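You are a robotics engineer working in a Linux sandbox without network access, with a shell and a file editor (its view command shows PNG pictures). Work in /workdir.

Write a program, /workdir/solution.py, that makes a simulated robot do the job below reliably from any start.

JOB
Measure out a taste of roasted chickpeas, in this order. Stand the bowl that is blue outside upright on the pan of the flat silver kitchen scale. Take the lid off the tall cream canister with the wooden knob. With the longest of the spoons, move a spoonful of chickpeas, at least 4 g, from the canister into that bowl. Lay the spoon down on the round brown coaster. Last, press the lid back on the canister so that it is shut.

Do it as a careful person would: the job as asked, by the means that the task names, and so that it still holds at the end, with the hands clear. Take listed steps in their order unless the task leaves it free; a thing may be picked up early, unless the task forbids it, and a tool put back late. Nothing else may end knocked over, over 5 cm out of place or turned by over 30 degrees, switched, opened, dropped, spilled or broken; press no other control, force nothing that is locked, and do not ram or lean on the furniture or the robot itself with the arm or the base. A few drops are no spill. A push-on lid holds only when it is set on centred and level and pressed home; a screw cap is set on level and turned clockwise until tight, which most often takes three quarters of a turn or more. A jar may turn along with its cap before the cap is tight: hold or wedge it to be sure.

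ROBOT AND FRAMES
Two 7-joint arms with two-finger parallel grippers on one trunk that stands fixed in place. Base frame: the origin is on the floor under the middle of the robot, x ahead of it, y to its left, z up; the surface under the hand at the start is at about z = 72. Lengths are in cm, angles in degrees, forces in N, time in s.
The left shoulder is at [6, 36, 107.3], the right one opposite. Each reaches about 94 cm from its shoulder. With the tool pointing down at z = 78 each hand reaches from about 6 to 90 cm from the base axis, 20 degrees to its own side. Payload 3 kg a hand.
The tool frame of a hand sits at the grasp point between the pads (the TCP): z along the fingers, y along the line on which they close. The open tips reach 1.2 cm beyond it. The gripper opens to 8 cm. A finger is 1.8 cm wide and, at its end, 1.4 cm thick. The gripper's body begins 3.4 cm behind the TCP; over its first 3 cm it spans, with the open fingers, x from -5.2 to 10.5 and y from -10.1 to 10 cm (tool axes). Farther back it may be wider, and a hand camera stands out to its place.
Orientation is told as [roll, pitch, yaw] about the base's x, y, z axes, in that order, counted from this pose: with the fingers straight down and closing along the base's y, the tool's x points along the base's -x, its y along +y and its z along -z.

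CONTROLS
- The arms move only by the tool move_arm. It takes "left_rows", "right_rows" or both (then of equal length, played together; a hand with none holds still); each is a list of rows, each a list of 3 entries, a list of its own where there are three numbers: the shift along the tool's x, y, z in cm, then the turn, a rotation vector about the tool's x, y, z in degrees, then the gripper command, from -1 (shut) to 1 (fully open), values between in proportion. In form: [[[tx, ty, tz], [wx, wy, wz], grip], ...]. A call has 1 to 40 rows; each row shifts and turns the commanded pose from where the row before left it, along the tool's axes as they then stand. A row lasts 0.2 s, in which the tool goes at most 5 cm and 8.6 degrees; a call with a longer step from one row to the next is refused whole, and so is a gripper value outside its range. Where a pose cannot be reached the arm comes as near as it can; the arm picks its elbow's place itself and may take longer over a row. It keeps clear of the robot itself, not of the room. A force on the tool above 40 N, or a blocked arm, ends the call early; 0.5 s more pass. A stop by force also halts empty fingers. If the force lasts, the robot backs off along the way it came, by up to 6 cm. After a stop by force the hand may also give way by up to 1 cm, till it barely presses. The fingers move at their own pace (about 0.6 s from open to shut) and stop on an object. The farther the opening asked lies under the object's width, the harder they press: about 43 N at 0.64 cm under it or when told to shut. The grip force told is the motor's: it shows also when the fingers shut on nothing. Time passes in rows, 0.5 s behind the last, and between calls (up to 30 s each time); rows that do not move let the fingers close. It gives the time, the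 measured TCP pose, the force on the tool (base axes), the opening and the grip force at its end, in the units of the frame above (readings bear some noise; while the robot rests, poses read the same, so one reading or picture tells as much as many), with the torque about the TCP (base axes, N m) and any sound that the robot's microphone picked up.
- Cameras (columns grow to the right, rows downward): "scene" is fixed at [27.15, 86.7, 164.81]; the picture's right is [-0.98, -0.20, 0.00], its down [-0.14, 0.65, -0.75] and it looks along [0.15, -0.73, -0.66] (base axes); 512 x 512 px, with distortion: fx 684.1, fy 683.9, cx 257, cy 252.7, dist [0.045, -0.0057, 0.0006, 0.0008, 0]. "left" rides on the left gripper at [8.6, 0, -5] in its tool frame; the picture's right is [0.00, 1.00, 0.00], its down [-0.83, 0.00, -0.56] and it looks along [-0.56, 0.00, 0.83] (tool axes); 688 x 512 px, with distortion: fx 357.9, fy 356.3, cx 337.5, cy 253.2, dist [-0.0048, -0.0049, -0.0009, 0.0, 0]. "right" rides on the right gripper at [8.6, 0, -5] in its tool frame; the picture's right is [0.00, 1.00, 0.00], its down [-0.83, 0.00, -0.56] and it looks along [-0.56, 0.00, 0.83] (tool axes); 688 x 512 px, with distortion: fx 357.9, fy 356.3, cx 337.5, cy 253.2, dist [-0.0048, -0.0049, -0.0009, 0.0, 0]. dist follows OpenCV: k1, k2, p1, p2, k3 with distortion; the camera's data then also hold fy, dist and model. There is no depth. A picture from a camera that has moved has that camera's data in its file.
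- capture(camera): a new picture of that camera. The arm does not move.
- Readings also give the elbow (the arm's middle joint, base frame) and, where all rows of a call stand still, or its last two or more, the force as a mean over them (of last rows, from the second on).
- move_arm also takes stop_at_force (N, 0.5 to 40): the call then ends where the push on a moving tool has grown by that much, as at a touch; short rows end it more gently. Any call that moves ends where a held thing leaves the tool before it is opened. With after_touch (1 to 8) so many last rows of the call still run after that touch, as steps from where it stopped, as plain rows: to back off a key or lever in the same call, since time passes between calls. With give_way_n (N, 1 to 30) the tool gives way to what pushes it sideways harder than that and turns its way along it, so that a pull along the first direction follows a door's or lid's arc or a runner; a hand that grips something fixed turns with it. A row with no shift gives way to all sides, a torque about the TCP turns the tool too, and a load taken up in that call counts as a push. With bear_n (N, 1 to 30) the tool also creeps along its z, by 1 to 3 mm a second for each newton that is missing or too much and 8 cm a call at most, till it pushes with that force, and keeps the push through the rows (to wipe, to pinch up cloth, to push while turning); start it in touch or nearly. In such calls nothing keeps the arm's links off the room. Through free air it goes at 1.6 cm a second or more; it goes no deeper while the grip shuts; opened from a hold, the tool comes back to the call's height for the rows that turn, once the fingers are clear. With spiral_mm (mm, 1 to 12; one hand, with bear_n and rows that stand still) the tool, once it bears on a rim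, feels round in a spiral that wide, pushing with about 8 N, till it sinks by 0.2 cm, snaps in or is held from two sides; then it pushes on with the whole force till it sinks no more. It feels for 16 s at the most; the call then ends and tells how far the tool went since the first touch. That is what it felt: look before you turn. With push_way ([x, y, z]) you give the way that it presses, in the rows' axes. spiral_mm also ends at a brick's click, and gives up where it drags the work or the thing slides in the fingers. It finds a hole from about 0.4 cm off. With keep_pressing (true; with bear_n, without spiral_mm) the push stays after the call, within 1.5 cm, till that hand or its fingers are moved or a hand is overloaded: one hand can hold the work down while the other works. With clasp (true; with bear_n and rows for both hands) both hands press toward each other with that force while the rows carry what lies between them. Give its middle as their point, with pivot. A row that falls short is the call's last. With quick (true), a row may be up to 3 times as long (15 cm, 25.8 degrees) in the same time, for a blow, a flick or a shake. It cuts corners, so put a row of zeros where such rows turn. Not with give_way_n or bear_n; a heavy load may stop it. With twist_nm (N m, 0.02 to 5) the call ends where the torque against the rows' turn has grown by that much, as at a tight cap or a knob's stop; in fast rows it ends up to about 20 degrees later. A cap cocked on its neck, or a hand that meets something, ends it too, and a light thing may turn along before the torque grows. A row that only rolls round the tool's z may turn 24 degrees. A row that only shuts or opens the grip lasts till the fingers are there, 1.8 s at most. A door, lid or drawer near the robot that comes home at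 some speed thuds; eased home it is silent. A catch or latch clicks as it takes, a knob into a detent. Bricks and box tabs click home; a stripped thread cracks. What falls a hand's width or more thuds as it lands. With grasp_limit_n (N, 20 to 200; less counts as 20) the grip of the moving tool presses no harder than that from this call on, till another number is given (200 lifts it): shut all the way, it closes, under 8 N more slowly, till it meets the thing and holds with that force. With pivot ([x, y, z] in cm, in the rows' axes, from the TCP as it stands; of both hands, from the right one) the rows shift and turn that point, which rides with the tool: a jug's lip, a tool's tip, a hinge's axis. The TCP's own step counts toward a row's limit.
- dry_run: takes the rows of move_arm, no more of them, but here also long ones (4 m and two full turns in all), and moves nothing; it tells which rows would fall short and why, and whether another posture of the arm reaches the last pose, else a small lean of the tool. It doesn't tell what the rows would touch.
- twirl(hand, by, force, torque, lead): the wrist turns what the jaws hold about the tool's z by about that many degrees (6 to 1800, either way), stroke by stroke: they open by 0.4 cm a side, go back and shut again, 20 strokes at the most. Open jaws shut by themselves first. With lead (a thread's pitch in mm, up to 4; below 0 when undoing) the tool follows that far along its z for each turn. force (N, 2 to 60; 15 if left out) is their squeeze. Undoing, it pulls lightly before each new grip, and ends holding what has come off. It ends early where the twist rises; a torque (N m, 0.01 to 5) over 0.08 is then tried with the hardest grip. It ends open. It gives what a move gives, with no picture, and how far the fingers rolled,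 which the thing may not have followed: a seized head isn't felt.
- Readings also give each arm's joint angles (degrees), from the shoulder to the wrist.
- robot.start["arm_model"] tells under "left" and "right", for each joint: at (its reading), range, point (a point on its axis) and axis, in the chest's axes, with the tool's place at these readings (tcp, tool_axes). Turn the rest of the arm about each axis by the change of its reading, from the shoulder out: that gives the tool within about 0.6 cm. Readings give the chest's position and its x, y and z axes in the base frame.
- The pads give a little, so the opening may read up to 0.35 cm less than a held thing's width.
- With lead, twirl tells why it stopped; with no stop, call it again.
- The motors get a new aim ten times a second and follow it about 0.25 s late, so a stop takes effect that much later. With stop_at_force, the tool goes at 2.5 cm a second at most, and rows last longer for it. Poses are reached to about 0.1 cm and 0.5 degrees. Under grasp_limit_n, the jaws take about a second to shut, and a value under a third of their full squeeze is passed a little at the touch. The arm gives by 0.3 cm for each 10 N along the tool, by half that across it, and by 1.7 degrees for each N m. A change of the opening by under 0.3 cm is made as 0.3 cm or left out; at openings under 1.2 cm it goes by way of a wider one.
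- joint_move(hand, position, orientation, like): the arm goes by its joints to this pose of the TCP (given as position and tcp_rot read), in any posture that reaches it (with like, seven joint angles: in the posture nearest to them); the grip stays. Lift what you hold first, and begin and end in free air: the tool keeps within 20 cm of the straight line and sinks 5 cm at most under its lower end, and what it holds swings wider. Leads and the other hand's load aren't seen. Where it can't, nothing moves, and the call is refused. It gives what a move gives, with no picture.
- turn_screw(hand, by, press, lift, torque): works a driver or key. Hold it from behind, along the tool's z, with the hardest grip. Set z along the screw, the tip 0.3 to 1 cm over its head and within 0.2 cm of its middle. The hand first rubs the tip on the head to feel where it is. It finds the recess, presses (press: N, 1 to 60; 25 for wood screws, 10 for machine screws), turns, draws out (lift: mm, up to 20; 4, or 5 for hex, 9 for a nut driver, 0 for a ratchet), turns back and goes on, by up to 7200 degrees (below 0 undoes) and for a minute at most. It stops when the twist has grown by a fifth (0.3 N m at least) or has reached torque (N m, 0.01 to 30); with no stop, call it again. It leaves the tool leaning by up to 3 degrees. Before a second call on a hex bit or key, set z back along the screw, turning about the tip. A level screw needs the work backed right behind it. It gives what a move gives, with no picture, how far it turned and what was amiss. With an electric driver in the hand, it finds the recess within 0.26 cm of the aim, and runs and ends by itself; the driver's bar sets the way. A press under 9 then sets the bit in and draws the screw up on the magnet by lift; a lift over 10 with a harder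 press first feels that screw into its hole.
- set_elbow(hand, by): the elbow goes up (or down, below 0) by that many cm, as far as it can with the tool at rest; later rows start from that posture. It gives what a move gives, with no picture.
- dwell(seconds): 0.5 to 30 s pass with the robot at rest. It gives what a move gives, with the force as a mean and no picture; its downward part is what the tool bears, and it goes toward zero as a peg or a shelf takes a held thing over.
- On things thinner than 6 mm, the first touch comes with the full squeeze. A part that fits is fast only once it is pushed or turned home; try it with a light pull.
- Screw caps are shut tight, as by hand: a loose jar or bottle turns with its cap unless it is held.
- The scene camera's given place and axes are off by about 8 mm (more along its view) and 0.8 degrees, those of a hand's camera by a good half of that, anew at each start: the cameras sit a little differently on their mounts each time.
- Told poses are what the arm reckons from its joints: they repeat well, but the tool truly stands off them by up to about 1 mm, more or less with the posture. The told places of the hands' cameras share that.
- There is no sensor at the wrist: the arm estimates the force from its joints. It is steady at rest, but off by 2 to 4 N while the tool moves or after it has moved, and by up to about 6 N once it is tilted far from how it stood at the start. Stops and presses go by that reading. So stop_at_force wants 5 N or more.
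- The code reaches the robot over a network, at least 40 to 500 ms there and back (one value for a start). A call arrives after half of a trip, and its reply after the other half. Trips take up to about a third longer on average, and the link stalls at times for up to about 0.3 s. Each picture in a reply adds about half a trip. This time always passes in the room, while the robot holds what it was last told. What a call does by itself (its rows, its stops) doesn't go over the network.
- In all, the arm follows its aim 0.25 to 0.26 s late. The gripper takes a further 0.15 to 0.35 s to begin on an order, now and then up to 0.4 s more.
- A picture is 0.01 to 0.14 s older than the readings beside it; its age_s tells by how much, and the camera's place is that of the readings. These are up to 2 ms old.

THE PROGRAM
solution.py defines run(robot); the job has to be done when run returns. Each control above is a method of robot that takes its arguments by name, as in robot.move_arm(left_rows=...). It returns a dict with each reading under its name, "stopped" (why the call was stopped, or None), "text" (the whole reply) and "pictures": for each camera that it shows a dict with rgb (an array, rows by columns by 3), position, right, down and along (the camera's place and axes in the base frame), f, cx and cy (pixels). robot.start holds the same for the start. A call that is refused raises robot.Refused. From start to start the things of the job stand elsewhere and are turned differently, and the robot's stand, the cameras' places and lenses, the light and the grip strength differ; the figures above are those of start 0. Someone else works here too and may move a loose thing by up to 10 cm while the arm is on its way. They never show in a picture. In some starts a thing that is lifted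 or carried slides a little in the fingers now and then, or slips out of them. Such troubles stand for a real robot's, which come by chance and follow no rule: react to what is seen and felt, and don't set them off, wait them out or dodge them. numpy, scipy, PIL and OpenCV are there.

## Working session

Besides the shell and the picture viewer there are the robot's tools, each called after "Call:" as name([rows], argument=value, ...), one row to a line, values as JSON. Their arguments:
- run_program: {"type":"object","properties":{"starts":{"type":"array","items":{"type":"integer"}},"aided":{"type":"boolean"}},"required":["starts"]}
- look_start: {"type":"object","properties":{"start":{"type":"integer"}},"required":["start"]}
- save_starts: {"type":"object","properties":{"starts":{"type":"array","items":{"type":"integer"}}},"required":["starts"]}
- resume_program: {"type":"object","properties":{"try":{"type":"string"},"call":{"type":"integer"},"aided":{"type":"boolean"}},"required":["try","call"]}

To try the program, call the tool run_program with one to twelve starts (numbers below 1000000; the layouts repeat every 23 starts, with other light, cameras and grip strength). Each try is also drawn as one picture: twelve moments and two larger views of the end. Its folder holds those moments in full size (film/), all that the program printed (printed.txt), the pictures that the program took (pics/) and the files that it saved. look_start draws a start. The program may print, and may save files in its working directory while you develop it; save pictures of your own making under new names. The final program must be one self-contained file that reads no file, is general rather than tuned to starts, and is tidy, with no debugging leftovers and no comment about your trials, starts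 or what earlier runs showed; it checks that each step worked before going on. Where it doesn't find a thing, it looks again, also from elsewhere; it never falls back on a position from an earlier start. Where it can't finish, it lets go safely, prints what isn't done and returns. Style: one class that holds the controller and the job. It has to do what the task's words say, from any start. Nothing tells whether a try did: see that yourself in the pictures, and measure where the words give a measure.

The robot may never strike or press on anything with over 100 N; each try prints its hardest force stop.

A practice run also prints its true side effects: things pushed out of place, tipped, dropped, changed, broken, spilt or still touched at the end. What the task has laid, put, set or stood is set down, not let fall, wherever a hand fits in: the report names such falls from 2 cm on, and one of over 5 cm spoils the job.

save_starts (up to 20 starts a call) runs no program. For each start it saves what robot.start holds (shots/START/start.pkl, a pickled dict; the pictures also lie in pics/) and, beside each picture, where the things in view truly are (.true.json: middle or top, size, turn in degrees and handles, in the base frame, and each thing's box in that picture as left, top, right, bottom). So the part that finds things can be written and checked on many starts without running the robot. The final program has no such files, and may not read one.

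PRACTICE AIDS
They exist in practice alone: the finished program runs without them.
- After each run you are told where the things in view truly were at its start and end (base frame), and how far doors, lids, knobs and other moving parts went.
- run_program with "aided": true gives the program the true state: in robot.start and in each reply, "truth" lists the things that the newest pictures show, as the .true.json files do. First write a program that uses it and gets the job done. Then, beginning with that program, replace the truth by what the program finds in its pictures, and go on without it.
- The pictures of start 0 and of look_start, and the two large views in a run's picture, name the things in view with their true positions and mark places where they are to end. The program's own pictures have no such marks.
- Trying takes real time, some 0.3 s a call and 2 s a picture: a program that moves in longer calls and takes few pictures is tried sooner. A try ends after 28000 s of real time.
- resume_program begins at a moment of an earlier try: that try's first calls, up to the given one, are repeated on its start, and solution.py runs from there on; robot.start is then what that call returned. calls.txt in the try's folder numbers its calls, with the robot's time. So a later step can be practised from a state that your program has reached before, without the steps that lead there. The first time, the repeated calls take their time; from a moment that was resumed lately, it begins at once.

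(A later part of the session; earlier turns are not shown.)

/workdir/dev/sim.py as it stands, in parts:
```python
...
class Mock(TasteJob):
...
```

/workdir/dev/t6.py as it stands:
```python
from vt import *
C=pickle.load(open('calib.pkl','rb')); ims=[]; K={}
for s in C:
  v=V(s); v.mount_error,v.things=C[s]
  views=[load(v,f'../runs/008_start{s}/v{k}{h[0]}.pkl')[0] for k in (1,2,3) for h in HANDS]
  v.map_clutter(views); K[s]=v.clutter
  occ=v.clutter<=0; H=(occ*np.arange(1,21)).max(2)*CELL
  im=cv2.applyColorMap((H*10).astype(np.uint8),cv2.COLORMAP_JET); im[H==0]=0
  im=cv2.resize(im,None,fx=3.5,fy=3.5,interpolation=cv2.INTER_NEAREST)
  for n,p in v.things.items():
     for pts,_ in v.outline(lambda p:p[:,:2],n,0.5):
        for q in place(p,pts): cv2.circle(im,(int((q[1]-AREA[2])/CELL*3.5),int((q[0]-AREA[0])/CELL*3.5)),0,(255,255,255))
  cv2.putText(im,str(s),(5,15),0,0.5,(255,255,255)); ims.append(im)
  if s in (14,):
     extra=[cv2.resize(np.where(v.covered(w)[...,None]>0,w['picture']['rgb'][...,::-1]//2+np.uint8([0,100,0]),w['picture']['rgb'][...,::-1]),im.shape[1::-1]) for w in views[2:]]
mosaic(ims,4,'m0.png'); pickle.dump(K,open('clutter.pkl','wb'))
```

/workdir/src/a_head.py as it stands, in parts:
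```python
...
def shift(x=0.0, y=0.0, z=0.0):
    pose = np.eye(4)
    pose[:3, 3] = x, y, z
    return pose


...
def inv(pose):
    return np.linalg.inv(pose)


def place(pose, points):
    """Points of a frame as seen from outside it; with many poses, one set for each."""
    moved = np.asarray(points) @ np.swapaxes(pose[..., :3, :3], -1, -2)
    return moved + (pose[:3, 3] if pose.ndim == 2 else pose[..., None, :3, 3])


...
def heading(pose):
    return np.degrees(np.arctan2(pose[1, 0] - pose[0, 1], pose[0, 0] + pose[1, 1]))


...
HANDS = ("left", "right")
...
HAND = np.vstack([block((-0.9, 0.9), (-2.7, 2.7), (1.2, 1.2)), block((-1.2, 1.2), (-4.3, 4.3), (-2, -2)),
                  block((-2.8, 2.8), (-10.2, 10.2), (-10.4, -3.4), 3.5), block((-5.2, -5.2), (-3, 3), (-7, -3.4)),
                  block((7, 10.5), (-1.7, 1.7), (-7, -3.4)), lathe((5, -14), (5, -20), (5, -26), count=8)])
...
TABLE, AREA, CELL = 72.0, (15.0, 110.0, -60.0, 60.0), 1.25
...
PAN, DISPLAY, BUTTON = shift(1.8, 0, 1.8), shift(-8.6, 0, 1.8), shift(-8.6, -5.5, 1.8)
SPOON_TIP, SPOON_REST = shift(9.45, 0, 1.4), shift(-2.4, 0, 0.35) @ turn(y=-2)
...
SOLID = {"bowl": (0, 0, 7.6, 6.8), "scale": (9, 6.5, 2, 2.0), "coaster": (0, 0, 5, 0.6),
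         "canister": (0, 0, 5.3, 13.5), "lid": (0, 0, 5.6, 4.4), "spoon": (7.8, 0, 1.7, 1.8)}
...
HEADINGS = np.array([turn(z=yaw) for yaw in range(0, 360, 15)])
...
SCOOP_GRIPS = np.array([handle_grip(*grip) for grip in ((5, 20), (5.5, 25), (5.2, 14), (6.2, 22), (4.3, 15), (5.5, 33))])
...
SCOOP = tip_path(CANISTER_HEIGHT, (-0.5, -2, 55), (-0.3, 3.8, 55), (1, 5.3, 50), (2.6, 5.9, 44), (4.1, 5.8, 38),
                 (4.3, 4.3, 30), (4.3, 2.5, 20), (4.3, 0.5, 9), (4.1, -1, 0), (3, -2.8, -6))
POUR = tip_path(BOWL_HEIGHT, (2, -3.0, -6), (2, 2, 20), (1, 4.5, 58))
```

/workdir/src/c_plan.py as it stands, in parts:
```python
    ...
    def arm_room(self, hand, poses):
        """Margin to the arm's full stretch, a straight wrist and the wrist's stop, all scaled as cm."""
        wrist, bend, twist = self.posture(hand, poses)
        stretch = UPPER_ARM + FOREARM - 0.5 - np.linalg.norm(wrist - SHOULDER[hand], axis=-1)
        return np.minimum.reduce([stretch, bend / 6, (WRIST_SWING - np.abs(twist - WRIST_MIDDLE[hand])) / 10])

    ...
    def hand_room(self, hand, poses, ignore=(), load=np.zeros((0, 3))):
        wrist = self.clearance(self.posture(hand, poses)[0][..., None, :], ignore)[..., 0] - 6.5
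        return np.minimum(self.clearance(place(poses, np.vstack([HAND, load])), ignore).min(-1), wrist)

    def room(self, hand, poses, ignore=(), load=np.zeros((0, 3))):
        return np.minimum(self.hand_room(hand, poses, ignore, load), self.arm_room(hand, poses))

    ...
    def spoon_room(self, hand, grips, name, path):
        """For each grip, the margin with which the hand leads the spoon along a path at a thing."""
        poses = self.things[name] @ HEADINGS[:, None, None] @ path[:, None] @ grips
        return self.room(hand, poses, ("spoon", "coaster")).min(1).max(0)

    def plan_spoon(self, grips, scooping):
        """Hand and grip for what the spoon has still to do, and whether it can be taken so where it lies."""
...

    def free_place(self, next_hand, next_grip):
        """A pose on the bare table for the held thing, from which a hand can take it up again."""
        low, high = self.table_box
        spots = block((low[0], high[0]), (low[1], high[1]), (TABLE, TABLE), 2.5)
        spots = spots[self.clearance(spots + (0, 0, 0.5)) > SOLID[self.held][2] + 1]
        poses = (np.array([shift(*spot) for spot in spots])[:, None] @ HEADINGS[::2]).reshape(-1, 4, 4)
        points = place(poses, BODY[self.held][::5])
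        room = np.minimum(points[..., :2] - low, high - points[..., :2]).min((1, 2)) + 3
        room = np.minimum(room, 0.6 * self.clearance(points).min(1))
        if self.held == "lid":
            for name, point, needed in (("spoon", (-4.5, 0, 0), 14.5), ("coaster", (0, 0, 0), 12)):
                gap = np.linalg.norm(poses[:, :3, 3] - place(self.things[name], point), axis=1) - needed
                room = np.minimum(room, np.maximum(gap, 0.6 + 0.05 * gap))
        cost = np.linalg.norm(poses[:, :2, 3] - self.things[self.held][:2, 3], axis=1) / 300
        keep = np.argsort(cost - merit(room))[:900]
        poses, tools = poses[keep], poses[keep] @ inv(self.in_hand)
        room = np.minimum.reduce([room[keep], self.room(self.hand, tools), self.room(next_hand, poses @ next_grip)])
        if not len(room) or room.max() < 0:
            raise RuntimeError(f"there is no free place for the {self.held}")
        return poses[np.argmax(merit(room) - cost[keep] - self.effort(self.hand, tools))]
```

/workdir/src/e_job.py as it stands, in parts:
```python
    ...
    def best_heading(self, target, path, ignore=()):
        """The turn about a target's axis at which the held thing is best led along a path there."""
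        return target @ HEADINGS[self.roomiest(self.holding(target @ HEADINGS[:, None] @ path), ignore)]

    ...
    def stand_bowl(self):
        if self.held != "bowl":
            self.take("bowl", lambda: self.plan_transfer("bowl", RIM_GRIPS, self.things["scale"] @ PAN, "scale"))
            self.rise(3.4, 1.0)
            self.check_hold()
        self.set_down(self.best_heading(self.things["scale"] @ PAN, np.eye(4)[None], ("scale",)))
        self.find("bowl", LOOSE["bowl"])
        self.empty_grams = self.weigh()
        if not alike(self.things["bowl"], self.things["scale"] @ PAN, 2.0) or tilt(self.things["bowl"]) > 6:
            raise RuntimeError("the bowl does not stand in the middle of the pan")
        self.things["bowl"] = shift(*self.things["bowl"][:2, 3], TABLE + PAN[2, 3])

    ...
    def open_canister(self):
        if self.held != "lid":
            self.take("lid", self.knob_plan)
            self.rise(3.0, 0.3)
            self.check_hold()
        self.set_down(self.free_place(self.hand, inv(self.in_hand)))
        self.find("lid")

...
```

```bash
        step()


def run(robot):
    TasteJob(robot).run()
E
cat > dev/debug.py <<'E'


# ---- development harness (not part of the final program)
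import pickle, time, traceback, json
NAMES={'bowl':'rinsing bowl','scale':'kitchen scale','coaster':'coaster','canister':'chickpea canister','lid':'lid','spoon':'spoon'}
class Spy:
    def __init__(s, robot): s.r=robot; s.start=robot.start; s.Refused=robot.Refused; s.truth={}; s.calls=0; s.fresh={}
    def __getattr__(s, name):
        def call(**kw):
            d=getattr(s.r,name)(**kw); s.calls+=1
            if d.get('truth') is not None and d.get('pictures'):
                s.fresh={t['name']:t for t in d['truth']}; s.truth.update(s.fresh)
            return d
        return call
class Debug(TasteJob):
    def __init__(s, robot):
        super().__init__(Spy(robot)); s.log=open('log.txt','w'); s.n=0; s.notes=[]
    def say(s,*a): print(f"[{s.robot.calls} {s.reading['clock']:.0f}s]",*a,file=s.log,flush=True)
    def err(s,name):
        t=s.robot.fresh.get(NAMES[name])
        if not t: return ''
        c=place(s.things[name],(0,0,{'bowl':3.4,'scale':.9,'coaster':.3,'canister':6.75,'lid':2.2,'spoon':.9}[name]))
        return f"err={(c-t['centre']).round(2).tolist()} tilt={tilt(s.things[name]):.0f}/{t.get('tilt')}"+(f" yaw={wrap(heading(s.things[name])-t['yaw']):.0f}" if name=='spoon' else '')
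    def snap(s,hand):
        v=super().snap(hand); s.n+=1; p=v['picture']
        pickle.dump({'pic':p,'truth':list(s.robot.fresh.values()),'read':{k:x for k,x in s.reading.items() if k not in('pictures','text','truth')},'things':dict(s.things),'held':s.held,'mount':s.mount_error,'hand':hand},open(f'p{s.n:02d}.pkl','wb'))
        return v
    def send(s,paths,**o):
        try: super().send(paths,**o)
        finally:
            h=list(paths)[0]; r=s.reading; d=inv(paths[h][-1])@s.tool(h)
            s.say(' mv',h[0],len(paths[h]),o or '',r[h+'_position'],f"d={np.linalg.norm(d[:3,3]):.2f}/{np.linalg.norm(rotvec(d)):.1f}",'F',r[h+'_wrist_force'],'w',r[h+'_gripper_width'],'q',np.round(r[h+'_joint angles']).astype(int).tolist(),f"tw={s.posture(h,s.tool(h))[2]:.0f}",r['stopped'] or '',r.get('heard') or '')
    def fit(s,view,name,*a,**k):
        r=super().fit(view,name,*a,**k); s.fits.append(f'{r[1]:.2f}/{len(r[2])}'); return r
    fits=[]
    def look(s,name,*a,**k):
        s.fits=[]; old=s.things[name]; r=super().look(name,*a,**k)
        s.say('look',f'p{s.n:02d}',name,r if isinstance(r,bool) else r is not None,s.fits,f'moved={apart(old,s.things[name]):.2f}',s.err(name))
        if apart(old,s.things[name])>1.5: s.notes.append(f'{name} moved {apart(old,s.things[name]):.0f}@{s.robot.calls}')
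        return r
    def grasp(s,name):
        s.fits=[]; r=super().grasp(name); s.say('grasp',f'p{s.n:02d}',name,r,s.fits,s.err(name),'in_hand',s.in_hand[:3,3].round(2),'bias',s.hold_bias[:3,3].round(2),rotvec(s.hold_bias).round(1)); return r
    def check_hold(s):
        s.fits=[]; old=s.in_hand; name=s.held; r=super().check_hold(); d=inv(old)@s.in_hand
        s.say('hold',f'p{s.n:02d}',name,s.fits,d[:3,3].round(2),rotvec(d).round(1),s.err(name)); return r
    def do(s,step,*a):
        s.say('STEP',step.__name__); r=super().do(step,*a)
        if step.__name__=='survey':
            s.say(' '.join(f"{n}{(p[:2,3]-s.robot.truth[NAMES[n]]['centre'][:2]).round(2)}" for n,p in s.things.items() if NAMES[n] in s.robot.truth))
            pickle.dump((s.things,s.clutter,s.table_box,s.mount_error),open('survey.pkl','wb'))
        return r
def run(robot):
    job=Debug(robot)
    try: job.run()
    except Exception as e:
        job.say(traceback.format_exc()); print('CRASH',repr(e)[:150])
    print(job.notes)
E
cat > dev/build.sh <<'E'
#!/bin/bash
cd /workdir; cat src/*.py > solution.py; [ "$1" = final ] || cat dev/debug.py >> solution.py; python3 -c "import solution"; wc -l solution.py
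E
chmod +x dev/build.sh; dev/build.sh
python3 - <<'E'
p='/workdir/dev/vt.py'
s=open(p).read()
a=s.index('def load('); b=s.index('def draw(')
s=s[:a]+'''def load(v,f):
    d=pickle.load(open(f,'rb')); p=d['pic']
    h=d.get('hand') or min(HANDS,key=lambda h:np.linalg.norm(np.array(d['read'][h+'_position'])-p['position']))
    v.reading=d['read']; v.robot.capture=lambda camera:{'pictures':{h:p}}; v.hand=h
    if 'things' in d: v.things=dict(d['things']); v.held=d['held']; v.mount_error=d['mount']
    return v.snap(h),{t['name']:t for t in (d['truth'] or [])}
'''+s[b:]
open(p,'w').write(s)
E
cat > dev/sim.py <<'E'
# kinematic mock: plans every layout with true poses, reports margins
from vt import *
K=pickle.load(open('clutter.pkl','rb'))
SC={s:tuple(np.round(tpose(truth(s),'scale')[:2,3])) for s in range(23)}
def clutter(s):
    o=min(K,key=lambda o:np.abs(np.subtract(SC[o],SC[s])).sum()); d=np.round(np.subtract(SC[s],SC[o])/CELL).astype(int)
    return ndimage.shift(K[o],(*d,0),order=0,mode='nearest')
class Mock(TasteJob):
    def __init__(s,n):
        super().__init__(Fake(n)); T=truth(n); s.things={k:tpose(T,k) for k in NAMES}; s.clutter=clutter(n); s.out=[]; s.rows=0; s.reading=dict(s.reading)
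        s.tools={h:s.stance(h,*SURVEY[-1]) for h in HANDS}; s.worst=9
        p=np.vstack([place(q,BODY[k]) for k,q in s.things.items()]); p=p[p[:,2]<74,:2]; s.table_box=p.min(0),p.max(0)
    def tool(s,hand=None): return s.tools[hand or s.hand]
    def send(s,paths,**o):
        for h,p in paths.items():
            for a,b in zip([s.tools[h],*p],p):
                d=inv(a)@b; assert np.linalg.norm(d[:3,3])<5 and np.linalg.norm(rotvec(d))<8.6,(d[:3,3],rotvec(d))
            s.worst=min(s.worst,s.arm_room(h,np.array(p)).min()); s.tools[h]=p[-1]; s.rows+=len(p)+4
            if s.held in('bowl',): s.high=max(getattr(s,'high',0),max((q@s.in_hand)[2,3] for q in p)-72)
        if s.held: s.things[s.held]=s.tool()@s.in_hand
        s.sounds.append('snap')
    def look(s,*a,**k): return True
    def survey(s): pass
    def check_hold(s): pass
    def fill_depth(s,*a): return 4.0
    def weigh(s):
        for _ in s.lookouts(place(s.things['scale']@DISPLAY,(-4,0,0)),(26,)): s.g=getattr(s,'g',300)+9; return s.g
    def grasp(s,name):
        s.held=name; s.in_hand=inv(s.tool())@s.things[name]; g=inv(s.in_hand)
        s.out.append(f"{s.hand[0]}:{name}{s.room(s.hand,s.tool()[None],('coaster',))[0]:.1f}"+(f"(s{g[0,3]+9.45:.1f} b{180-tilt(g):.0f})" if name=='spoon' else '')); return True
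    def best_heading(s,t,path,ignore=()):
        r=super().best_heading(t,path,ignore); x=f"h{heading(r):.0f}/{s.room(s.hand,s.holding(r@path),ignore).min():.1f}"
        if s.out[-1]!=x: s.out.append(x)
        return r
    def free_place(s,*a):
        r=super().free_place(*a); s.out.append(f"put({r[0,3]:.0f},{r[1,3]:.0f})c{s.clearance(place(r,BODY[s.held])).min():.1f}"); s.spot=r; return r
    def set_down(s,pose,*a):
        n=s.held; super().set_down(pose,*a); s.things[n]=pose
if __name__=='__main__':
  for n in map(int,sys.argv[1:]) if sys.argv[1:] else range(23):
    m=Mock(n); t0=time.time()
    try: m.run()
    except RuntimeError as e: m.out.append('FAIL '+str(e))
    print(n,' '.join(m.out),f'| {m.rows/5:.0f}s cpu{time.time()-t0:.0f} arm{m.worst:.1f} hi{m.high:.1f}')
E
cd dev; python3 t6.py; python3 sim.py
```

```text
998 solution.py
0 r:bowl7.9 h-30/5.2 r:lid1.3 put(51,15)c6.3 l:spoon2.0(s5.2 b14) h60/1.1 h30/2.0 h180/0.9 r:lid4.9 h15/8.5 | 173s cpu1 arm0.9 hi3.6
1 l:bowl5.2 h-105/5.1 l:lid1.3 put(61,15)c6.5 l:spoon1.9(s5.0 b20) h60/2.1 h30/3.3 put(36,13)c16.3 l:spoon3.3(s10.0 b0) h45/3.4 l:lid4.3 h-15/7.9 | 172s cpu1 arm0.0 hi3.6
2 l:bowl5.0 h-75/7.1 l:lid1.3 put(64,15)c7.9 l:spoon4.5(s5.0 b20) h60/2.1 h30/2.7 h15/3.4 l:lid4.9 h-15/5.6 | 154s cpu1 arm2.3 hi3.6
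3 l:bowl5.2 h-90/5.7 l:lid1.3 put(64,20)c9.3 l:spoon1.6(s5.0 b20) h60/2.1 h30/3.3 h0/2.1 l:lid4.3 h0/7.2 | 159s cpu1 arm1.4 hi3.6
4 l:bowl6.4 h45/6.2 r:lid1.3 put(68,4)c7.6 l:spoon-0.4(s5.0 b15) put(54,-3)c5.1 r:spoon3.2(s5.0 b20) h-60/2.1 h-45/3.3 put(54,-5)c6.8 l:spoon2.6(s6.2 b22) h-15/1.8 r:lid4.5 h15/4.3 | 243s cpu1 arm0.9 hi3.6
5 l:bowl4.7 h-90/5.7 l:lid1.3 put(51,2)c4.3 r:spoon1.5(s5.0 b20) h-60/2.1 h-45/3.3 h-30/4.1 r:lid3.9 h-45/6.9 | 162s cpu1 arm0.4 hi3.6
6 l:bowl5.6 h75/4.4 l:lid1.3 put(64,14)c6.5 l:spoon1.4(s5.0 b20) h60/2.1 h30/2.7 h15/4.2 l:lid5.1 h-15/6.7 | 152s cpu1 arm2.6 hi3.6
7 l:bowl5.1 h-75/5.1 l:lid1.3 put(63,16)c8.8 l:spoon4.8(s5.0 b20) h60/2.1 h30/3.3 h0/3.8 l:lid4.4 h30/7.7 | 153s cpu1 arm3.1 hi3.6
8 l:bowl4.1 h15/6.9 l:lid1.3 put(69,-3)c7.9 l:spoon1.4(s5.0 b20) h135/2.1 h60/3.3 h75/3.1 l:lid5.2 h15/5.6 | 157s cpu1 arm2.2 hi3.6
9 l:bowl5.9 h-90/5.6 l:lid1.3 put(58,10)c7.1 r:spoon2.7(s5.0 b20) h-90/2.1 h-60/3.3 h90/0.6 r:lid6.2 h-15/6.7 | 161s cpu1 arm0.6 hi3.6
10 l:bowl4.6 h-105/5.6 l:lid1.3 put(65,14)c6.9 l:spoon4.1(s5.0 b20) h75/2.1 h45/3.3 h15/1.7 l:lid5.1 h15/7.5 | 153s cpu1 arm3.4 hi3.6
11 l:bowl4.6 h30/6.9 l:lid1.3 put(67,-8)c6.9 l:spoon2.3(s5.0 b20) h90/2.1 h60/3.3 h-75/0.9 l:lid3.9 h-15/6.6 | 163s cpu1 arm1.2 hi3.6
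12 l:bowl4.7 h-60/5.6 l:lid1.3 put(61,15)c7.7 l:spoon2.5(s5.0 b20) h60/2.1 h30/3.3 h-75/1.8 l:lid3.8 h-15/7.1 | 156s cpu1 arm1.3 hi3.6
13 l:bowl5.8 h60/5.6 l:lid1.3 put(57,9)c7.1 r:spoon2.8(s5.0 b20) h-60/2.1 h-60/3.3 put(44,-8)c4.3 l:spoon2.3(s10.0 b0) h120/2.6 r:lid5.8 h-15/5.5 | 203s cpu1 arm0.1 hi3.6
14 l:bowl5.2 h-75/6.9 l:lid1.3 put(58,7)c8.3 l:spoon1.5(s10.0 b0) put(36,12)c8.2 l:spoon5.5(s5.0 b20) h15/2.1 h-15/3.3 h-75/2.5 l:lid4.5 h-30/5.0 | 180s cpu1 arm0.0 hi3.6
15 l:bowl5.2 h-75/5.1 l:lid1.3 put(50,14)c5.0 r:spoon2.6(s5.0 b20) h-75/2.1 h-45/3.3 h90/1.5 r:lid5.6 h-15/6.5 | 161s cpu1 arm1.5 hi3.6
16 l:bowl4.7 h-90/5.6 l:lid1.3 put(68,14)c8.0 l:spoon1.1(s5.0 b20) h75/2.1 h45/3.3 h-15/2.0 l:lid5.4 h15/7.7 | 151s cpu1 arm3.3 hi3.6
17 l:bowl6.5 h60/6.5 r:lid1.3 put(45,13)c9.5 r:spoon1.7(s5.0 b20) h-60/2.1 h-60/3.3 h-15/5.2 r:lid5.1 h0/6.0 | 162s cpu1 arm3.4 hi3.6
18 r:bowl6.9 h-30/4.8 r:lid1.3 put(53,11)c4.7 r:spoon2.2(s5.0 b20) h-75/2.1 h-60/3.3 h90/3.7 r:lid4.4 h15/7.3 | 156s cpu1 arm3.0 hi3.6
19 l:bowl5.1 h-45/5.1 l:lid1.3 put(55,15)c6.3 l:spoon1.9(s10.0 b0) put(48,-2)c5.0 l:spoon2.3(s5.0 b20) h75/2.1 h30/3.3 h30/3.8 l:lid3.3 h0/7.3 | 177s cpu1 arm0.3 hi3.6
20 l:bowl3.9 h-45/3.6 l:lid1.3 put(68,9)c8.7 r:spoon2.8(s5.0 b20) h-105/2.1 h-60/3.2 h90/1.5 l:lid6.1 h15/6.9 | 169s cpu1 arm2.8 hi3.6
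21 l:bowl4.6 h30/5.9 l:lid1.3 put(54,-3)c3.4 r:spoon3.8(s5.0 b20) h-75/2.1 h-75/3.3 h-30/4.6 r:lid3.8 h-15/8.6 | 158s cpu1 arm1.4 hi3.6
22 l:bowl4.8 h-90/5.6 l:lid1.3 put(63,12)c7.9 l:spoon1.7(s5.0 b20) h60/2.1 h30/3.3 h-75/1.7 l:lid4.2 h-30/6.9 | 156s cpu1 arm1.3 hi3.6Traceback (most recent call last):
  File "/workdir/dev/t6.py", line 7, in <module>
    occ=v.clutter<=0; H=(occ*np.arange(1,21)).max(2)*CELL
                         ~~~^~~~~~~~~~~~~~~~
ValueError: operands could not be broadcast together with shapes (76,96,28) (20,) 
```

```bash
cd /workdir/dev; sed -i 's/np.arange(1,21)/np.arange(1,29)/' t6.py; python3 t6.py; cat > t7.py <<'E'
from sim import *
np.set_printoptions(linewidth=200,precision=1,suppress=True)
for n in (1,13,19,4,0,9):
    m=Mock(n); m.things['bowl']=m.things['scale']@PAN; del m.things['lid']
    print(n,{k:(p[:2,3].round().tolist()) for k,p in m.things.items()},round(heading(m.things['spoon'])))
    for h in HANDS:
        P=m.things['coaster']@HEADINGS@SPOON_REST@SCOOP_GRIPS[0]
        a,b=m.arm_room(h,P),m.hand_room(h,P,('spoon','coaster')); ok=a>-1
        print(' ',h,'pick',m.room(h,m.things['spoon']@SCOOP_GRIPS,('spoon',)),'scoop',m.spoon_room(h,SCOOP_GRIPS,'canister',SCOOP[1::2]),'pour',m.spoon_room(h,SCOOP_GRIPS,'bowl',POUR),'rest',m.spoon_room(h,SCOOP_GRIPS,'coaster',SPOON_REST[None]))
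        if n in(1,13): print('     ',[(int(i*15),round(float(a[i]),1),round(float(b[i]),1)) for i in np.where(ok)[0]])
E
python3 t7.py
```

```text
1 {'bowl': [51.0, -21.0], 'scale': [49.0, -21.0], 'coaster': [78.0, 18.0], 'canister': [66.0, -4.0], 'spoon': [45.0, 5.0]} -4
  left pick [1.9 2.5 1.3 2.1 1.3 3.9] scoop [2.6 2.1 1.4 1.5 2.2 2.1] pour [3.3 2.8 2.3 2.2 3.3 2.8] rest [3.5 3.  4.8 4.2 3.8 2.8]
      [(0, 1.5, 1.9), (15, 2.5, 3.1), (30, 4.0, 2.5), (45, 5.6, 3.5), (60, 6.9, 2.4), (75, 3.6, 3.3), (90, 0.2, 3.1), (240, -0.2, -8.2), (255, 3.2, -7.2), (270, 4.6, -7.2), (285, 3.7, -6.6), (300, 2.7, -5.8), (315, 1.2, -5.8), (330, -1.0, -4.0), (345, 2.2, -1.4)]
  right pick [2.8 3.3 2.4 3.  2.5 4.4] scoop [2.6 2.1 1.4 1.5 2.2 2.1] pour [3.3 2.8 2.3 2.2 3.3 2.8] rest [1.3 1.7 0.7 0.6 1.8 0.9]
      [(0, -0.5, 1.9), (15, 1.3, 3.1), (30, 2.2, 1.0), (45, 1.5, -0.4), (60, -0.9, -1.2), (75, -0.7, -1.0)]
13 {'bowl': [51.0, -26.0], 'scale': [49.0, -26.0], 'coaster': [74.0, 11.0], 'canister': [74.0, -4.0], 'spoon': [50.0, -9.0]} -25
  left pick [1.6 1.1 1.4 1.5 1.4 2. ] scoop [ 0.2  0.6 -0.2  0.3 -0.1  1.3] pour [2.4 2.3 2.  2.2 2.2 2.5] rest [1.7 1.7 1.6 1.4 1.9 1.8]
      [(0, 1.7, 2.0), (15, 2.9, -0.5), (30, 4.4, -2.3), (45, 6.0, -4.6), (60, 6.9, -3.5), (75, 3.5, -4.3), (90, 0.2, -3.0), (225, -0.9, -3.4), (240, 2.3, -3.5), (255, 5.3, -4.7), (270, 4.5, -4.3), (285, 3.6, -3.5), (300, 2.5, -3.4), (315, 0.5, -3.1), (330, 1.8, -1.9), (345, 2.9, 1.5)]
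  right pick [3.  3.  2.4 2.7 2.4 2.9] scoop [2.6 2.1 1.4 1.5 2.2 2.1] pour [3.3 2.8 2.3 2.2 3.3 2.8] rest [2.  2.  1.6 1.4 2.3 2.4]
      [(0, 4.7, 2.0), (15, 3.2, -0.5), (30, 2.3, -2.3), (45, 0.5, -4.6), (75, 0.7, -4.3), (90, 2.1, -3.0), (105, -0.6, -3.6), (330, 0.5, -1.9), (345, 3.5, 1.5)]
19 {'bowl': [51.0, -21.0], 'scale': [49.0, -21.0], 'coaster': [79.0, -0.0], 'canister': [73.0, 13.0], 'spoon': [51.0, -2.0]} 28
  left pick [-0.7 -0.7 -0.8 -0.7 -0.8 -0.7] scoop [2.6 2.1 1.4 1.5 2.2 2.1] pour [3.3 2.8 2.3 2.2 3.3 2.8] rest [3.8 3.7 3.2 2.9 3.8 4.2]
  right pick [-0.7 -0.7 -0.8 -0.7 -0.8 -0.7] scoop [-4.  -3.8 -4.2 -4.  -4.1 -3.6] pour [3.3 2.8 2.3 2.2 3.3 2.8] rest [2.7 2.8 2.3 2.5 2.5 3.8]
4 {'bowl': [56.0, -26.0], 'scale': [54.0, -26.0], 'coaster': [87.0, 9.0], 'canister': [78.0, -13.0], 'spoon': [51.0, -9.0]} 22
  left pick [-0.3 -0.3 -0.4 -0.4 -0.2 -0.2] scoop [-7.7 -7.5 -7.5 -7.7 -7.6 -7. ] pour [-0.4 -0.3 -0.8 -0.4 -0.6  0.1] rest [3.6 3.2 4.4 3.6 4.6 3.2]
  right pick [-0.3 -0.3 -0.4 -0.4 -0.2 -0.2] scoop [2.6 2.1 1.4 1.5 2.2 2.1] pour [3.3 2.8 2.3 2.2 3.3 2.8] rest [-0.6 -0.1 -2.1 -1.3 -1.   0.4]
0 {'bowl': [51.0, -26.0], 'scale': [49.0, -26.0], 'coaster': [68.0, 12.0], 'canister': [67.0, -2.0], 'spoon': [42.0, -4.0]} 42
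  left pick [1.9 1.7 2.3 2.2 2.1 1.2] scoop [2.6 2.1 1.4 1.5 2.2 2.1] pour [2.4 2.3 2.  2.2 2.2 2.5] rest [2.8 2.8 1.5 2.6 3.  1.6]
  right pick [0.3 1.1 2.3 0.3 2.1 1.2] scoop [2.6 2.1 1.4 1.5 2.2 2.1] pour [3.3 2.8 2.3 2.2 3.3 2.8] rest [3. 3. 3. 3. 3. 3.]
9 {'bowl': [46.0, -21.0], 'scale': [44.0, -21.0], 'coaster': [75.0, 14.0], 'canister': [67.0, -12.0], 'spoon': [44.0, -2.0]} -13
  left pick [1.6 2.2 1.5 1.8 1.4 2.4] scoop [2.  2.1 1.4 1.5 1.6 2.1] pour [3.3 2.8 2.3 2.2 3.3 2.8] rest [6.3 5.7 7.  6.7 6.6 4.8]
  right pick [2.8 2.6 2.2 2.5 2.3 2.4] scoop [2.6 2.1 1.4 1.5 2.2 2.1] pour [3.3 2.8 2.3 2.2 3.3 2.8] rest [3.9 3.9 4.2 3.8 4.8 4.2]
```

```bash
cd /workdir; python3 - <<'E'
p='src/c_plan.py'
s=open(p).read()
s=s.replace('''    def free_place(self, next_hand, next_grip):
        """A pose on the bare table for the held thing, from which a hand can take it up again."""
''','''    def spoon_space(self):
        """Points low over the table that the hand needs to take the spoon up and to lay it down."""
        hand, grip, _ = self.plan_spoon(SCOOP_GRIPS, True)
        rests = self.things["coaster"] @ HEADINGS @ SPOON_REST @ grip
        poses = [self.things["spoon"] @ grip, rests[self.room(hand, rests, ("spoon", "coaster")).argmax()]]
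        points = np.vstack(place(np.array(poses), HAND))
        return points[points[:, 2] < TABLE + 7]

    def pan_place(self):
        """The bowl's place on the pan: a little aside if it would crowd the spoon."""
        pan = self.things["scale"] @ PAN
        x, y, _ = place(inv(pan) @ self.things["spoon"], (-4.5, 0, 0))
        return pan @ shift(y=-1.5 * np.sign(y) if np.hypot(x, y) < 21 else 0.0)

    def free_place(self, next_hand, next_grip, reserved=None):
        """A pose on the bare table for the held thing, from which a hand can take it up again."""
''')
a=s.index('        if self.held == "lid":'); b=s.index('        cost = np.linalg.norm(poses[:, :2, 3]')
s=s[:a]+'''        if reserved is not None:
            gap = np.linalg.norm(poses[:, None, :2, 3] - reserved[:, :2], axis=2).min(1) - SOLID[self.held][2]
            room = np.minimum(room, np.maximum(gap, 0.6 + 0.05 * gap))
'''+s[b:]
open(p,'w').write(s)
p='src/e_job.py'
s=open(p).read()
s=s.replace('RIM_GRIPS, self.things["scale"] @ PAN, "scale")','RIM_GRIPS, self.pan_place(), "scale")')
s=s.replace('self.best_heading(self.things["scale"] @ PAN, np.eye','self.best_heading(self.pan_place(), np.eye')
s=s.replace('self.things["scale"] @ PAN, 2.0)','self.things["scale"] @ PAN, 2.6)')
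s=s.replace("self.free_place(self.hand, inv(self.in_hand))","self.free_place(self.hand, inv(self.in_hand), self.spoon_space())")
open(p,'w').write(s)
E
cd dev; python3 sim.py | cut -d' ' -f1,4- | sed 's/ cpu.*arm/ arm/'; cd ..; dev/build.sh
```

```text
0 r:lid1.3 put(42,15)c7.0 l:spoon1.6(s5.0 b20) h60/2.1 h30/2.5 h-15/2.8 r:lid5.0 h0/8.5 | 172s arm0.8 hi3.6
1 l:lid1.3 put(53,18)c6.4 l:spoon1.9(s5.0 b20) h60/2.1 h30/3.3 h45/3.5 r:lid7.2 h-15/8.1 | 160s arm1.7 hi3.6
2 l:lid1.3 put(62,15)c7.7 l:spoon4.5(s5.0 b20) h60/2.1 h30/2.7 h15/3.4 l:lid4.2 h-15/5.6 | 154s arm2.3 hi3.6
3 l:lid1.3 put(66,20)c8.7 l:spoon1.6(s5.0 b20) h60/2.1 h30/3.3 h0/2.1 l:lid4.8 h15/7.2 | 157s arm1.4 hi3.6
4 r:lid1.3 put(51,7)c7.5 r:spoon0.6(s5.5 b33) h-60/1.5 h-60/2.7 put(70,-1)c5.0 l:spoon3.6(s5.2 b14) h0/4.3 r:lid5.1 h0/4.3 | 194s arm1.2 hi3.6
5 l:lid1.3 put(37,22)c5.6 l:spoon1.5(s5.0 b20) h75/2.1 h45/3.3 h-15/3.2 r:lid5.6 h-30/6.9 | 163s arm0.0 hi3.6
6 l:lid1.3 put(64,14)c6.5 l:spoon1.1(s5.5 b25) h60/1.6 h30/2.0 h15/4.1 l:lid5.1 h-15/6.7 | 152s arm1.9 hi3.6
7 l:lid1.3 put(63,16)c8.8 l:spoon4.8(s5.0 b20) h60/2.1 h30/3.3 h0/3.8 l:lid4.4 h30/7.7 | 153s arm3.1 hi3.6
8 l:lid1.3 put(69,-3)c7.9 l:spoon1.4(s5.0 b20) h135/2.1 h45/3.3 h75/3.1 l:lid5.2 h15/5.6 | 157s arm2.2 hi3.6
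9 l:lid1.3 put(53,8)c4.5 r:spoon2.7(s5.0 b20) h-90/2.1 h-75/3.3 h15/3.8 r:lid5.4 h-30/7.5 | 157s arm1.6 hi3.6
10 l:lid1.3 put(57,14)c5.8 l:spoon4.1(s5.0 b20) h75/2.1 h45/3.3 h30/4.4 l:lid3.8 h-15/7.5 | 153s arm3.6 hi3.6
11 l:lid1.3 put(67,-8)c6.9 l:spoon2.3(s5.0 b20) h90/2.1 h60/3.3 h-75/0.9 l:lid3.9 h-15/6.6 | 162s arm1.2 hi3.6
12 l:lid1.3 put(61,15)c7.7 l:spoon2.5(s5.0 b20) h60/2.1 h30/3.3 h-75/1.8 l:lid3.8 h-15/7.1 | 156s arm1.3 hi3.6
13 l:lid1.3 put(52,12)c11.9 r:spoon2.8(s5.0 b20) h-60/2.1 h-60/3.3 h0/2.0 r:lid5.5 h-15/5.5 | 160s arm0.1 hi3.6
14 l:lid1.3 put(56,4)c6.0 l:spoon2.0(s10.0 b0) put(36,12)c7.1 l:spoon4.0(s5.0 b20) h15/2.1 h-15/3.3 h30/3.6 l:lid4.4 h-15/8.3 | 173s arm0.0 hi3.6
15 l:lid1.3 put(45,11)c3.5 r:spoon2.2(s5.0 b20) h-75/2.1 h-45/3.3 h-15/2.2 r:lid4.9 h-30/8.4 | 157s arm1.5 hi3.6
16 l:lid1.3 put(63,14)c6.5 l:spoon1.8(s5.0 b20) h75/2.1 h30/3.3 h-15/3.3 l:lid4.8 h15/7.7 | 150s arm3.3 hi3.6
17 r:lid1.3 put(43,13)c10.0 r:spoon3.1(s5.0 b20) h-60/2.1 h-60/3.3 h-15/5.2 r:lid4.8 h0/6.0 | 162s arm3.4 hi3.6
18 r:lid1.3 put(53,11)c4.7 r:spoon2.2(s5.0 b20) h-75/2.1 h-60/3.3 h90/3.7 r:lid4.4 h15/7.3 | 155s arm3.0 hi3.6
19 l:lid1.3 put(57,15)c5.4 l:spoon0.6(s5.0 b20) h75/2.1 h30/3.3 h30/3.8 l:lid3.7 h0/7.2 | 158s arm3.5 hi3.6
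20 l:lid1.3 put(68,9)c8.7 r:spoon2.8(s5.0 b20) h-105/2.1 h-60/3.2 h90/1.5 l:lid6.1 h15/6.9 | 170s arm2.8 hi3.6
21 l:lid1.3 put(54,-3)c3.4 r:spoon3.8(s5.0 b20) h-75/2.1 h-75/3.3 h-30/4.6 r:lid3.8 h-15/8.6 | 157s arm1.4 hi3.6
22 l:lid1.3 put(60,15)c7.5 l:spoon2.2(s5.0 b20) h60/2.1 h30/3.3 h-75/1.8 l:lid4.3 h-30/6.9 | 155s arm1.3 hi3.6
1011 solution.py
```

Call:
run_program(starts=[0,2,5,17], aided=true)

```text
start 0: the program ran to its end; ended at 70 s after 45 calls; force stops 0; side effects: none; picture: runs/009_start0/film.png
truly, at the start (base frame, cm): rinsing bowl middle [40.9, 17.2, 75.4], turned 161.0 degrees; kitchen scale pan top [50.8, -26.0, 73.8], turned -90.0 degrees; chickpea canister middle [67.4, -2.2, 78.7], turned 103.0 degrees; spoon middle [41.5, -3.7, 72.9], turned 42.0 degrees; coaster middle [67.8, 11.9, 72.3], turned 109.0 degrees; lid middle [67.4, -2.2, 86.3], turned 103.0 degrees; mug middle [71.4, 33.2, 84.4], turned -114.0 degrees; mug middle [78.3, 32.5, 84.4], turned -128.0 degrees; kitchen scale middle [49.0, -26.0, 72.9], turned -90.0 degrees; saucer middle [67.5, -35.5, 72.9], turned -90.0 degrees; paper napkin middle [72.5, 44.9, 81.2], its own corners [[65.7, 51.6, 83.7], [65.4, 38.0, 83.4], [80.4, 38.1, 80.8], [80.4, 51.7, 80.8]], 100% lying open; paper napkin middle [72.5, 44.9, 81.0], its own corners [[65.7, 51.7, 83.5], [65.4, 38.1, 83.2], [80.4, 38.2, 80.7], [80.4, 51.8, 80.7]], 98% lying open; teaspoon middle [78.0, -36.0, 72.7], turned 93.0 degrees; paper napkin middle [72.5, 44.9, 80.9], its own corners [[65.6, 51.6, 83.3], [65.4, 38.1, 83.1], [80.4, 38.1, 80.6], [80.4, 51.7, 80.6]], 100% lying open; paper napkin middle [72.5, 44.9, 80.8], its own corners [[65.6, 51.7, 83.2], [65.4, 38.1, 82.9], [80.4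, 38.2, 80.5], [80.4, 51.8, 80.5]], 97% lying open; tea cup middle [87.2, 33.1, 83.6], turned -97.0 degrees
truly, at the end (base frame, cm): rinsing bowl middle [40.9, 17.2, 75.4], turned 161.0 degrees; kitchen scale pan top [50.8, -26.0, 73.8], turned -90.0 degrees; chickpea canister middle [67.4, -2.2, 78.7], turned 103.0 degrees; spoon middle [41.5, -3.7, 72.9], turned 42.0 degrees; coaster middle [67.8, 11.9, 72.3], turned 109.0 degrees; mug middle [71.4, 33.2, 84.4], turned -114.0 degrees; lid middle [67.4, -2.2, 86.3], turned 103.0 degrees; paper napkin middle [72.5, 44.9, 81.2], its own corners [[65.7, 51.6, 83.7], [65.4, 38.0, 83.4], [80.4, 38.1, 80.8], [80.4, 51.7, 80.8]], 100% lying open; paper napkin middle [72.5, 44.9, 80.9], its own corners [[65.6, 51.6, 83.3], [65.4, 38.1, 83.1], [80.4, 38.1, 80.6], [80.4, 51.7, 80.6]], 100% lying open; paper napkin middle [72.5, 44.9, 81.0], its own corners [[65.7, 51.7, 83.5], [65.4, 38.1, 83.2], [80.4, 38.2, 80.7], [80.4, 51.8, 80.7]], 98% lying open; paper napkin middle [72.5, 44.9, 80.8], its own corners [[65.6, 51.7, 83.2], [65.4, 38.1, 82.9], [80.4, 38.2, 80.5], [80.4, 51.8, 80.5]], 97% lying open; mug middle [78.3, 32.5, 84.4], turned -128.0 degrees
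truly, parts that move: kitchen scale tare button slides from 0 (shut) to 2 (open) mm: -0 at the start, -0 to -0 on the way, -0 at the end
CRASH RuntimeError('the bowl could not be grasped')
[]

start 2: the program ran to its end; ended at 212 s after 116 calls; force stops 0; side effects: none; picture: runs/009_start2/film.png
truly, at the start (base frame, cm): rinsing bowl middle [52.8, 22.7, 75.4], turned -160.0 degrees; kitchen scale pan top [55.8, -21.0, 73.8], turned -90.0 degrees; chickpea canister middle [69.8, -2.8, 78.7], turned -47.0 degrees; spoon middle [45.6, -0.7, 72.9], turned -122.0 degrees; coaster middle [87.7, 14.8, 72.3], turned 23.0 degrees; kitchen scale tare button middle [45.4, -26.5, 73.9], slid to -0.0 (shut 0.0, open 0.2); kitchen scale middle [54.0, -21.0, 72.9], turned -90.0 degrees; lid middle [69.8, -2.8, 86.3], turned -47.0 degrees; mug middle [76.4, 38.2, 84.4], turned -114.0 degrees; saucer middle [72.5, -30.5, 72.9], turned -90.0 degrees; mug middle [83.3, 37.5, 84.4], turned -128.0 degrees; paper napkin middle [77.5, 49.9, 81.2], its own corners [[70.7, 56.6, 83.7], [70.4, 43.0, 83.4], [85.4, 43.1, 80.8], [85.4, 56.7, 80.8]], 100% lying open
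truly, at the end (base frame, cm): rinsing bowl middle [56.1, -21.3, 77.2], turned 145.0 degrees; kitchen scale pan top [55.8, -21.0, 73.8], turned -90.0 degrees; chickpea canister middle [70.2, -2.8, 78.7], turned -47.0 degrees; spoon middle [84.2, 14.0, 73.2], turned 16.0 degrees; coaster middle [87.7, 14.8, 72.3], turned 23.0 degrees; lid middle [70.3, -2.8, 86.2], turned -62.0 degrees; kitchen scale middle [54.0, -21.0, 72.9], turned -90.0 degrees; saucer middle [72.5, -30.5, 72.9], turned -90.0 degrees; teaspoon middle [83.0, -31.0, 72.7], turned 93.0 degrees; teaspoon middle [87.0, -31.0, 72.7], turned 86.0 degrees; kitchen scale tare button middle [45.4, -26.5, 73.9], slid to -0.0 (shut 0.0, open 0.2); sugar bowl lid middle [100.0, -27.5, 79.6], turned -90.0 degrees; mug middle [76.4, 38.2, 84.4], turned -114.0 degrees
truly, parts that move: kitchen scale tare button slides from 0 (shut) to 2 (open) mm: -0 at the start, -0 to -0 on the way, -0 at the end
CRASH RuntimeError('the left hand stopped short: out of reach')
['bowl moved 6@17']

start 5: the program ran to its end; ended at 191 s after 99 calls; force stops 0; side effects: none; picture: runs/009_start5/film.png
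truly, at the start (base frame, cm): rinsing bowl middle [39.4, 27.0, 75.4], turned -80.0 degrees; kitchen scale pan top [45.8, -16.0, 73.8], turned -90.0 degrees; chickpea canister middle [67.8, 3.5, 78.7], turned -111.0 degrees; spoon middle [36.8, 6.0, 72.9], turned 38.0 degrees; coaster middle [58.8, 17.7, 72.3], turned -10.0 degrees; mug middle [66.4, 43.2, 84.4], turned -114.0 degrees; lid middle [67.8, 3.5, 86.3], turned -111.0 degrees; mug middle [73.3, 42.5, 84.4], turned -128.0 degrees; paper napkin middle [67.5, 54.9, 81.2], its own corners [[60.7, 61.6, 83.7], [60.4, 48.1, 83.4], [75.4, 48.1, 80.8], [75.4, 61.7, 80.8]], 100% lying open; paper napkin middle [67.5, 55.0, 81.0], its own corners [[60.7, 61.7, 83.5], [60.4, 48.1, 83.2], [75.4, 48.2, 80.7], [75.4, 61.8, 80.7]], 98% lying open; paper napkin middle [67.5, 54.9, 80.9], its own corners [[60.6, 61.6, 83.3], [60.4, 48.1, 83.1], [75.4, 48.1, 80.6], [75.4, 61.7, 80.6]], 100% lying open; paper napkin middle [67.5, 55.0, 80.8], its own corners [[60.6, 61.7, 83.2], [60.4, 48.1, 82.9], [75.4, 48.2, 80.5], [75.4, 61.8, 80.5]], 97% lying open; saucer middle [62.5, -25.5, 72.9], turned -90.0 degrees; teaspoon middle [73.0, -26.0, 72.7], turned 93.0 degrees; tea cup middle [82.2, 43.1, 83.6], turned -97.0 degrees; teaspoon middle [77.0, -26.0, 72.7], turned 86.0 degrees
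truly, at the end (base frame, cm): rinsing bowl middle [46.1, -16.1, 77.2], turned -170.0 degrees; kitchen scale pan top [45.8, -16.0, 73.8], turned -90.0 degrees; chickpea canister middle [68.0, 3.4, 78.7], turned -111.0 degrees; spoon middle [56.2, 16.3, 73.2], turned 31.0 degrees; coaster middle [58.8, 17.7, 72.3], turned -10.0 degrees; lid middle [68.0, 3.4, 86.4], turned -141.0 degrees; teaspoon middle [73.0, -26.0, 72.7], turned 93.0 degrees; teaspoon middle [77.0, -26.0, 72.7], turned 86.0 degrees; saucer middle [62.5, -25.5, 72.9], turned -90.0 degrees; kitchen scale middle [44.0, -16.0, 72.9], turned -90.0 degrees; mug middle [73.3, 42.5, 84.4], turned -128.0 degrees; mug middle [66.4, 43.2, 84.4], turned -114.0 degrees
truly, parts that move: kitchen scale tare button slides from 0 (shut) to 2 (open) mm: -0 at the start, -0 to -0 on the way, -0 at the end
CRASH RuntimeError('the right hand stopped short: out of reach')
[]

start 17: the program ran to its end; ended at 123 s after 68 calls; force stops 0; side effects: none; picture: runs/009_start17/film.png
truly, at the start (base frame, cm): rinsing bowl middle [46.8, 12.9, 75.4], turned -48.0 degrees; kitchen scale pan top [50.8, -26.0, 73.8], turned -90.0 degrees; chickpea canister middle [73.8, -5.7, 78.7], turned 97.0 degrees; spoon middle [48.4, -3.8, 72.9], turned -167.0 degrees; coaster middle [70.6, 8.0, 72.3], turned 103.0 degrees; mug middle [71.4, 33.2, 84.4], turned -114.0 degrees; saucer middle [67.5, -35.5, 72.9], turned -90.0 degrees; kitchen scale middle [49.0, -26.0, 72.9], turned -90.0 degrees; mug middle [78.3, 32.5, 84.4], turned -128.0 degrees; lid middle [73.8, -5.7, 86.3], turned 97.0 degrees; teaspoon middle [78.0, -36.0, 72.7], turned 93.0 degrees; kitchen scale tare button middle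 [40.4, -31.5, 73.9], slid to -0.0 (shut 0.0, open 0.2); teaspoon middle [82.0, -36.0, 72.7], turned 86.0 degrees; saucer middle [67.5, -52.0, 72.9], turned -90.0 degrees; paper napkin middle [72.5, 44.9, 81.2], its own corners [[65.7, 51.6, 83.7], [65.4, 38.0, 83.4], [80.4, 38.1, 80.8], [80.4, 51.7, 80.8]], 100% lying open; paper napkin middle [72.5, 44.9, 81.0], its own corners [[65.7, 51.7, 83.5], [65.4, 38.1, 83.2], [80.4, 38.2, 80.7], [80.4, 51.8, 80.7]], 98% lying open
truly, at the end (base frame, cm): rinsing bowl middle [50.9, -25.9, 77.2], turned 10.0 degrees; kitchen scale pan top [50.8, -26.0, 73.8], turned -90.0 degrees; chickpea canister middle [73.8, -5.7, 78.7], turned 97.0 degrees; spoon middle [48.4, -3.8, 72.9], turned -167.0 degrees; coaster middle [70.6, 8.0, 72.3], turned 103.0 degrees; lid middle [73.8, -5.7, 86.3], turned 97.0 degrees; teaspoon middle [78.0, -36.0, 72.7], turned 93.0 degrees; sugar bowl lid middle [95.0, -32.5, 79.6], turned -90.0 degrees; teaspoon middle [82.0, -36.0, 72.7], turned 86.0 degrees; saucer middle [67.5, -35.5, 72.9], turned -90.0 degrees; mug middle [78.3, 32.5, 84.4], turned -128.0 degrees; kitchen scale middle [49.0, -26.0, 72.9], turned -90.0 degrees; mug middle [71.4, 33.2, 84.4], turned -114.0 degrees; sugar bowl middle [95.0, -32.5, 75.2], turned -90.0 degrees
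truly, parts that move: kitchen scale tare button slides from 0 (shut) to 2 (open) mm: -0 at the start, -0 to -0 on the way, -0 at the end
CRASH RuntimeError('the lid could not be grasped')
[]
```

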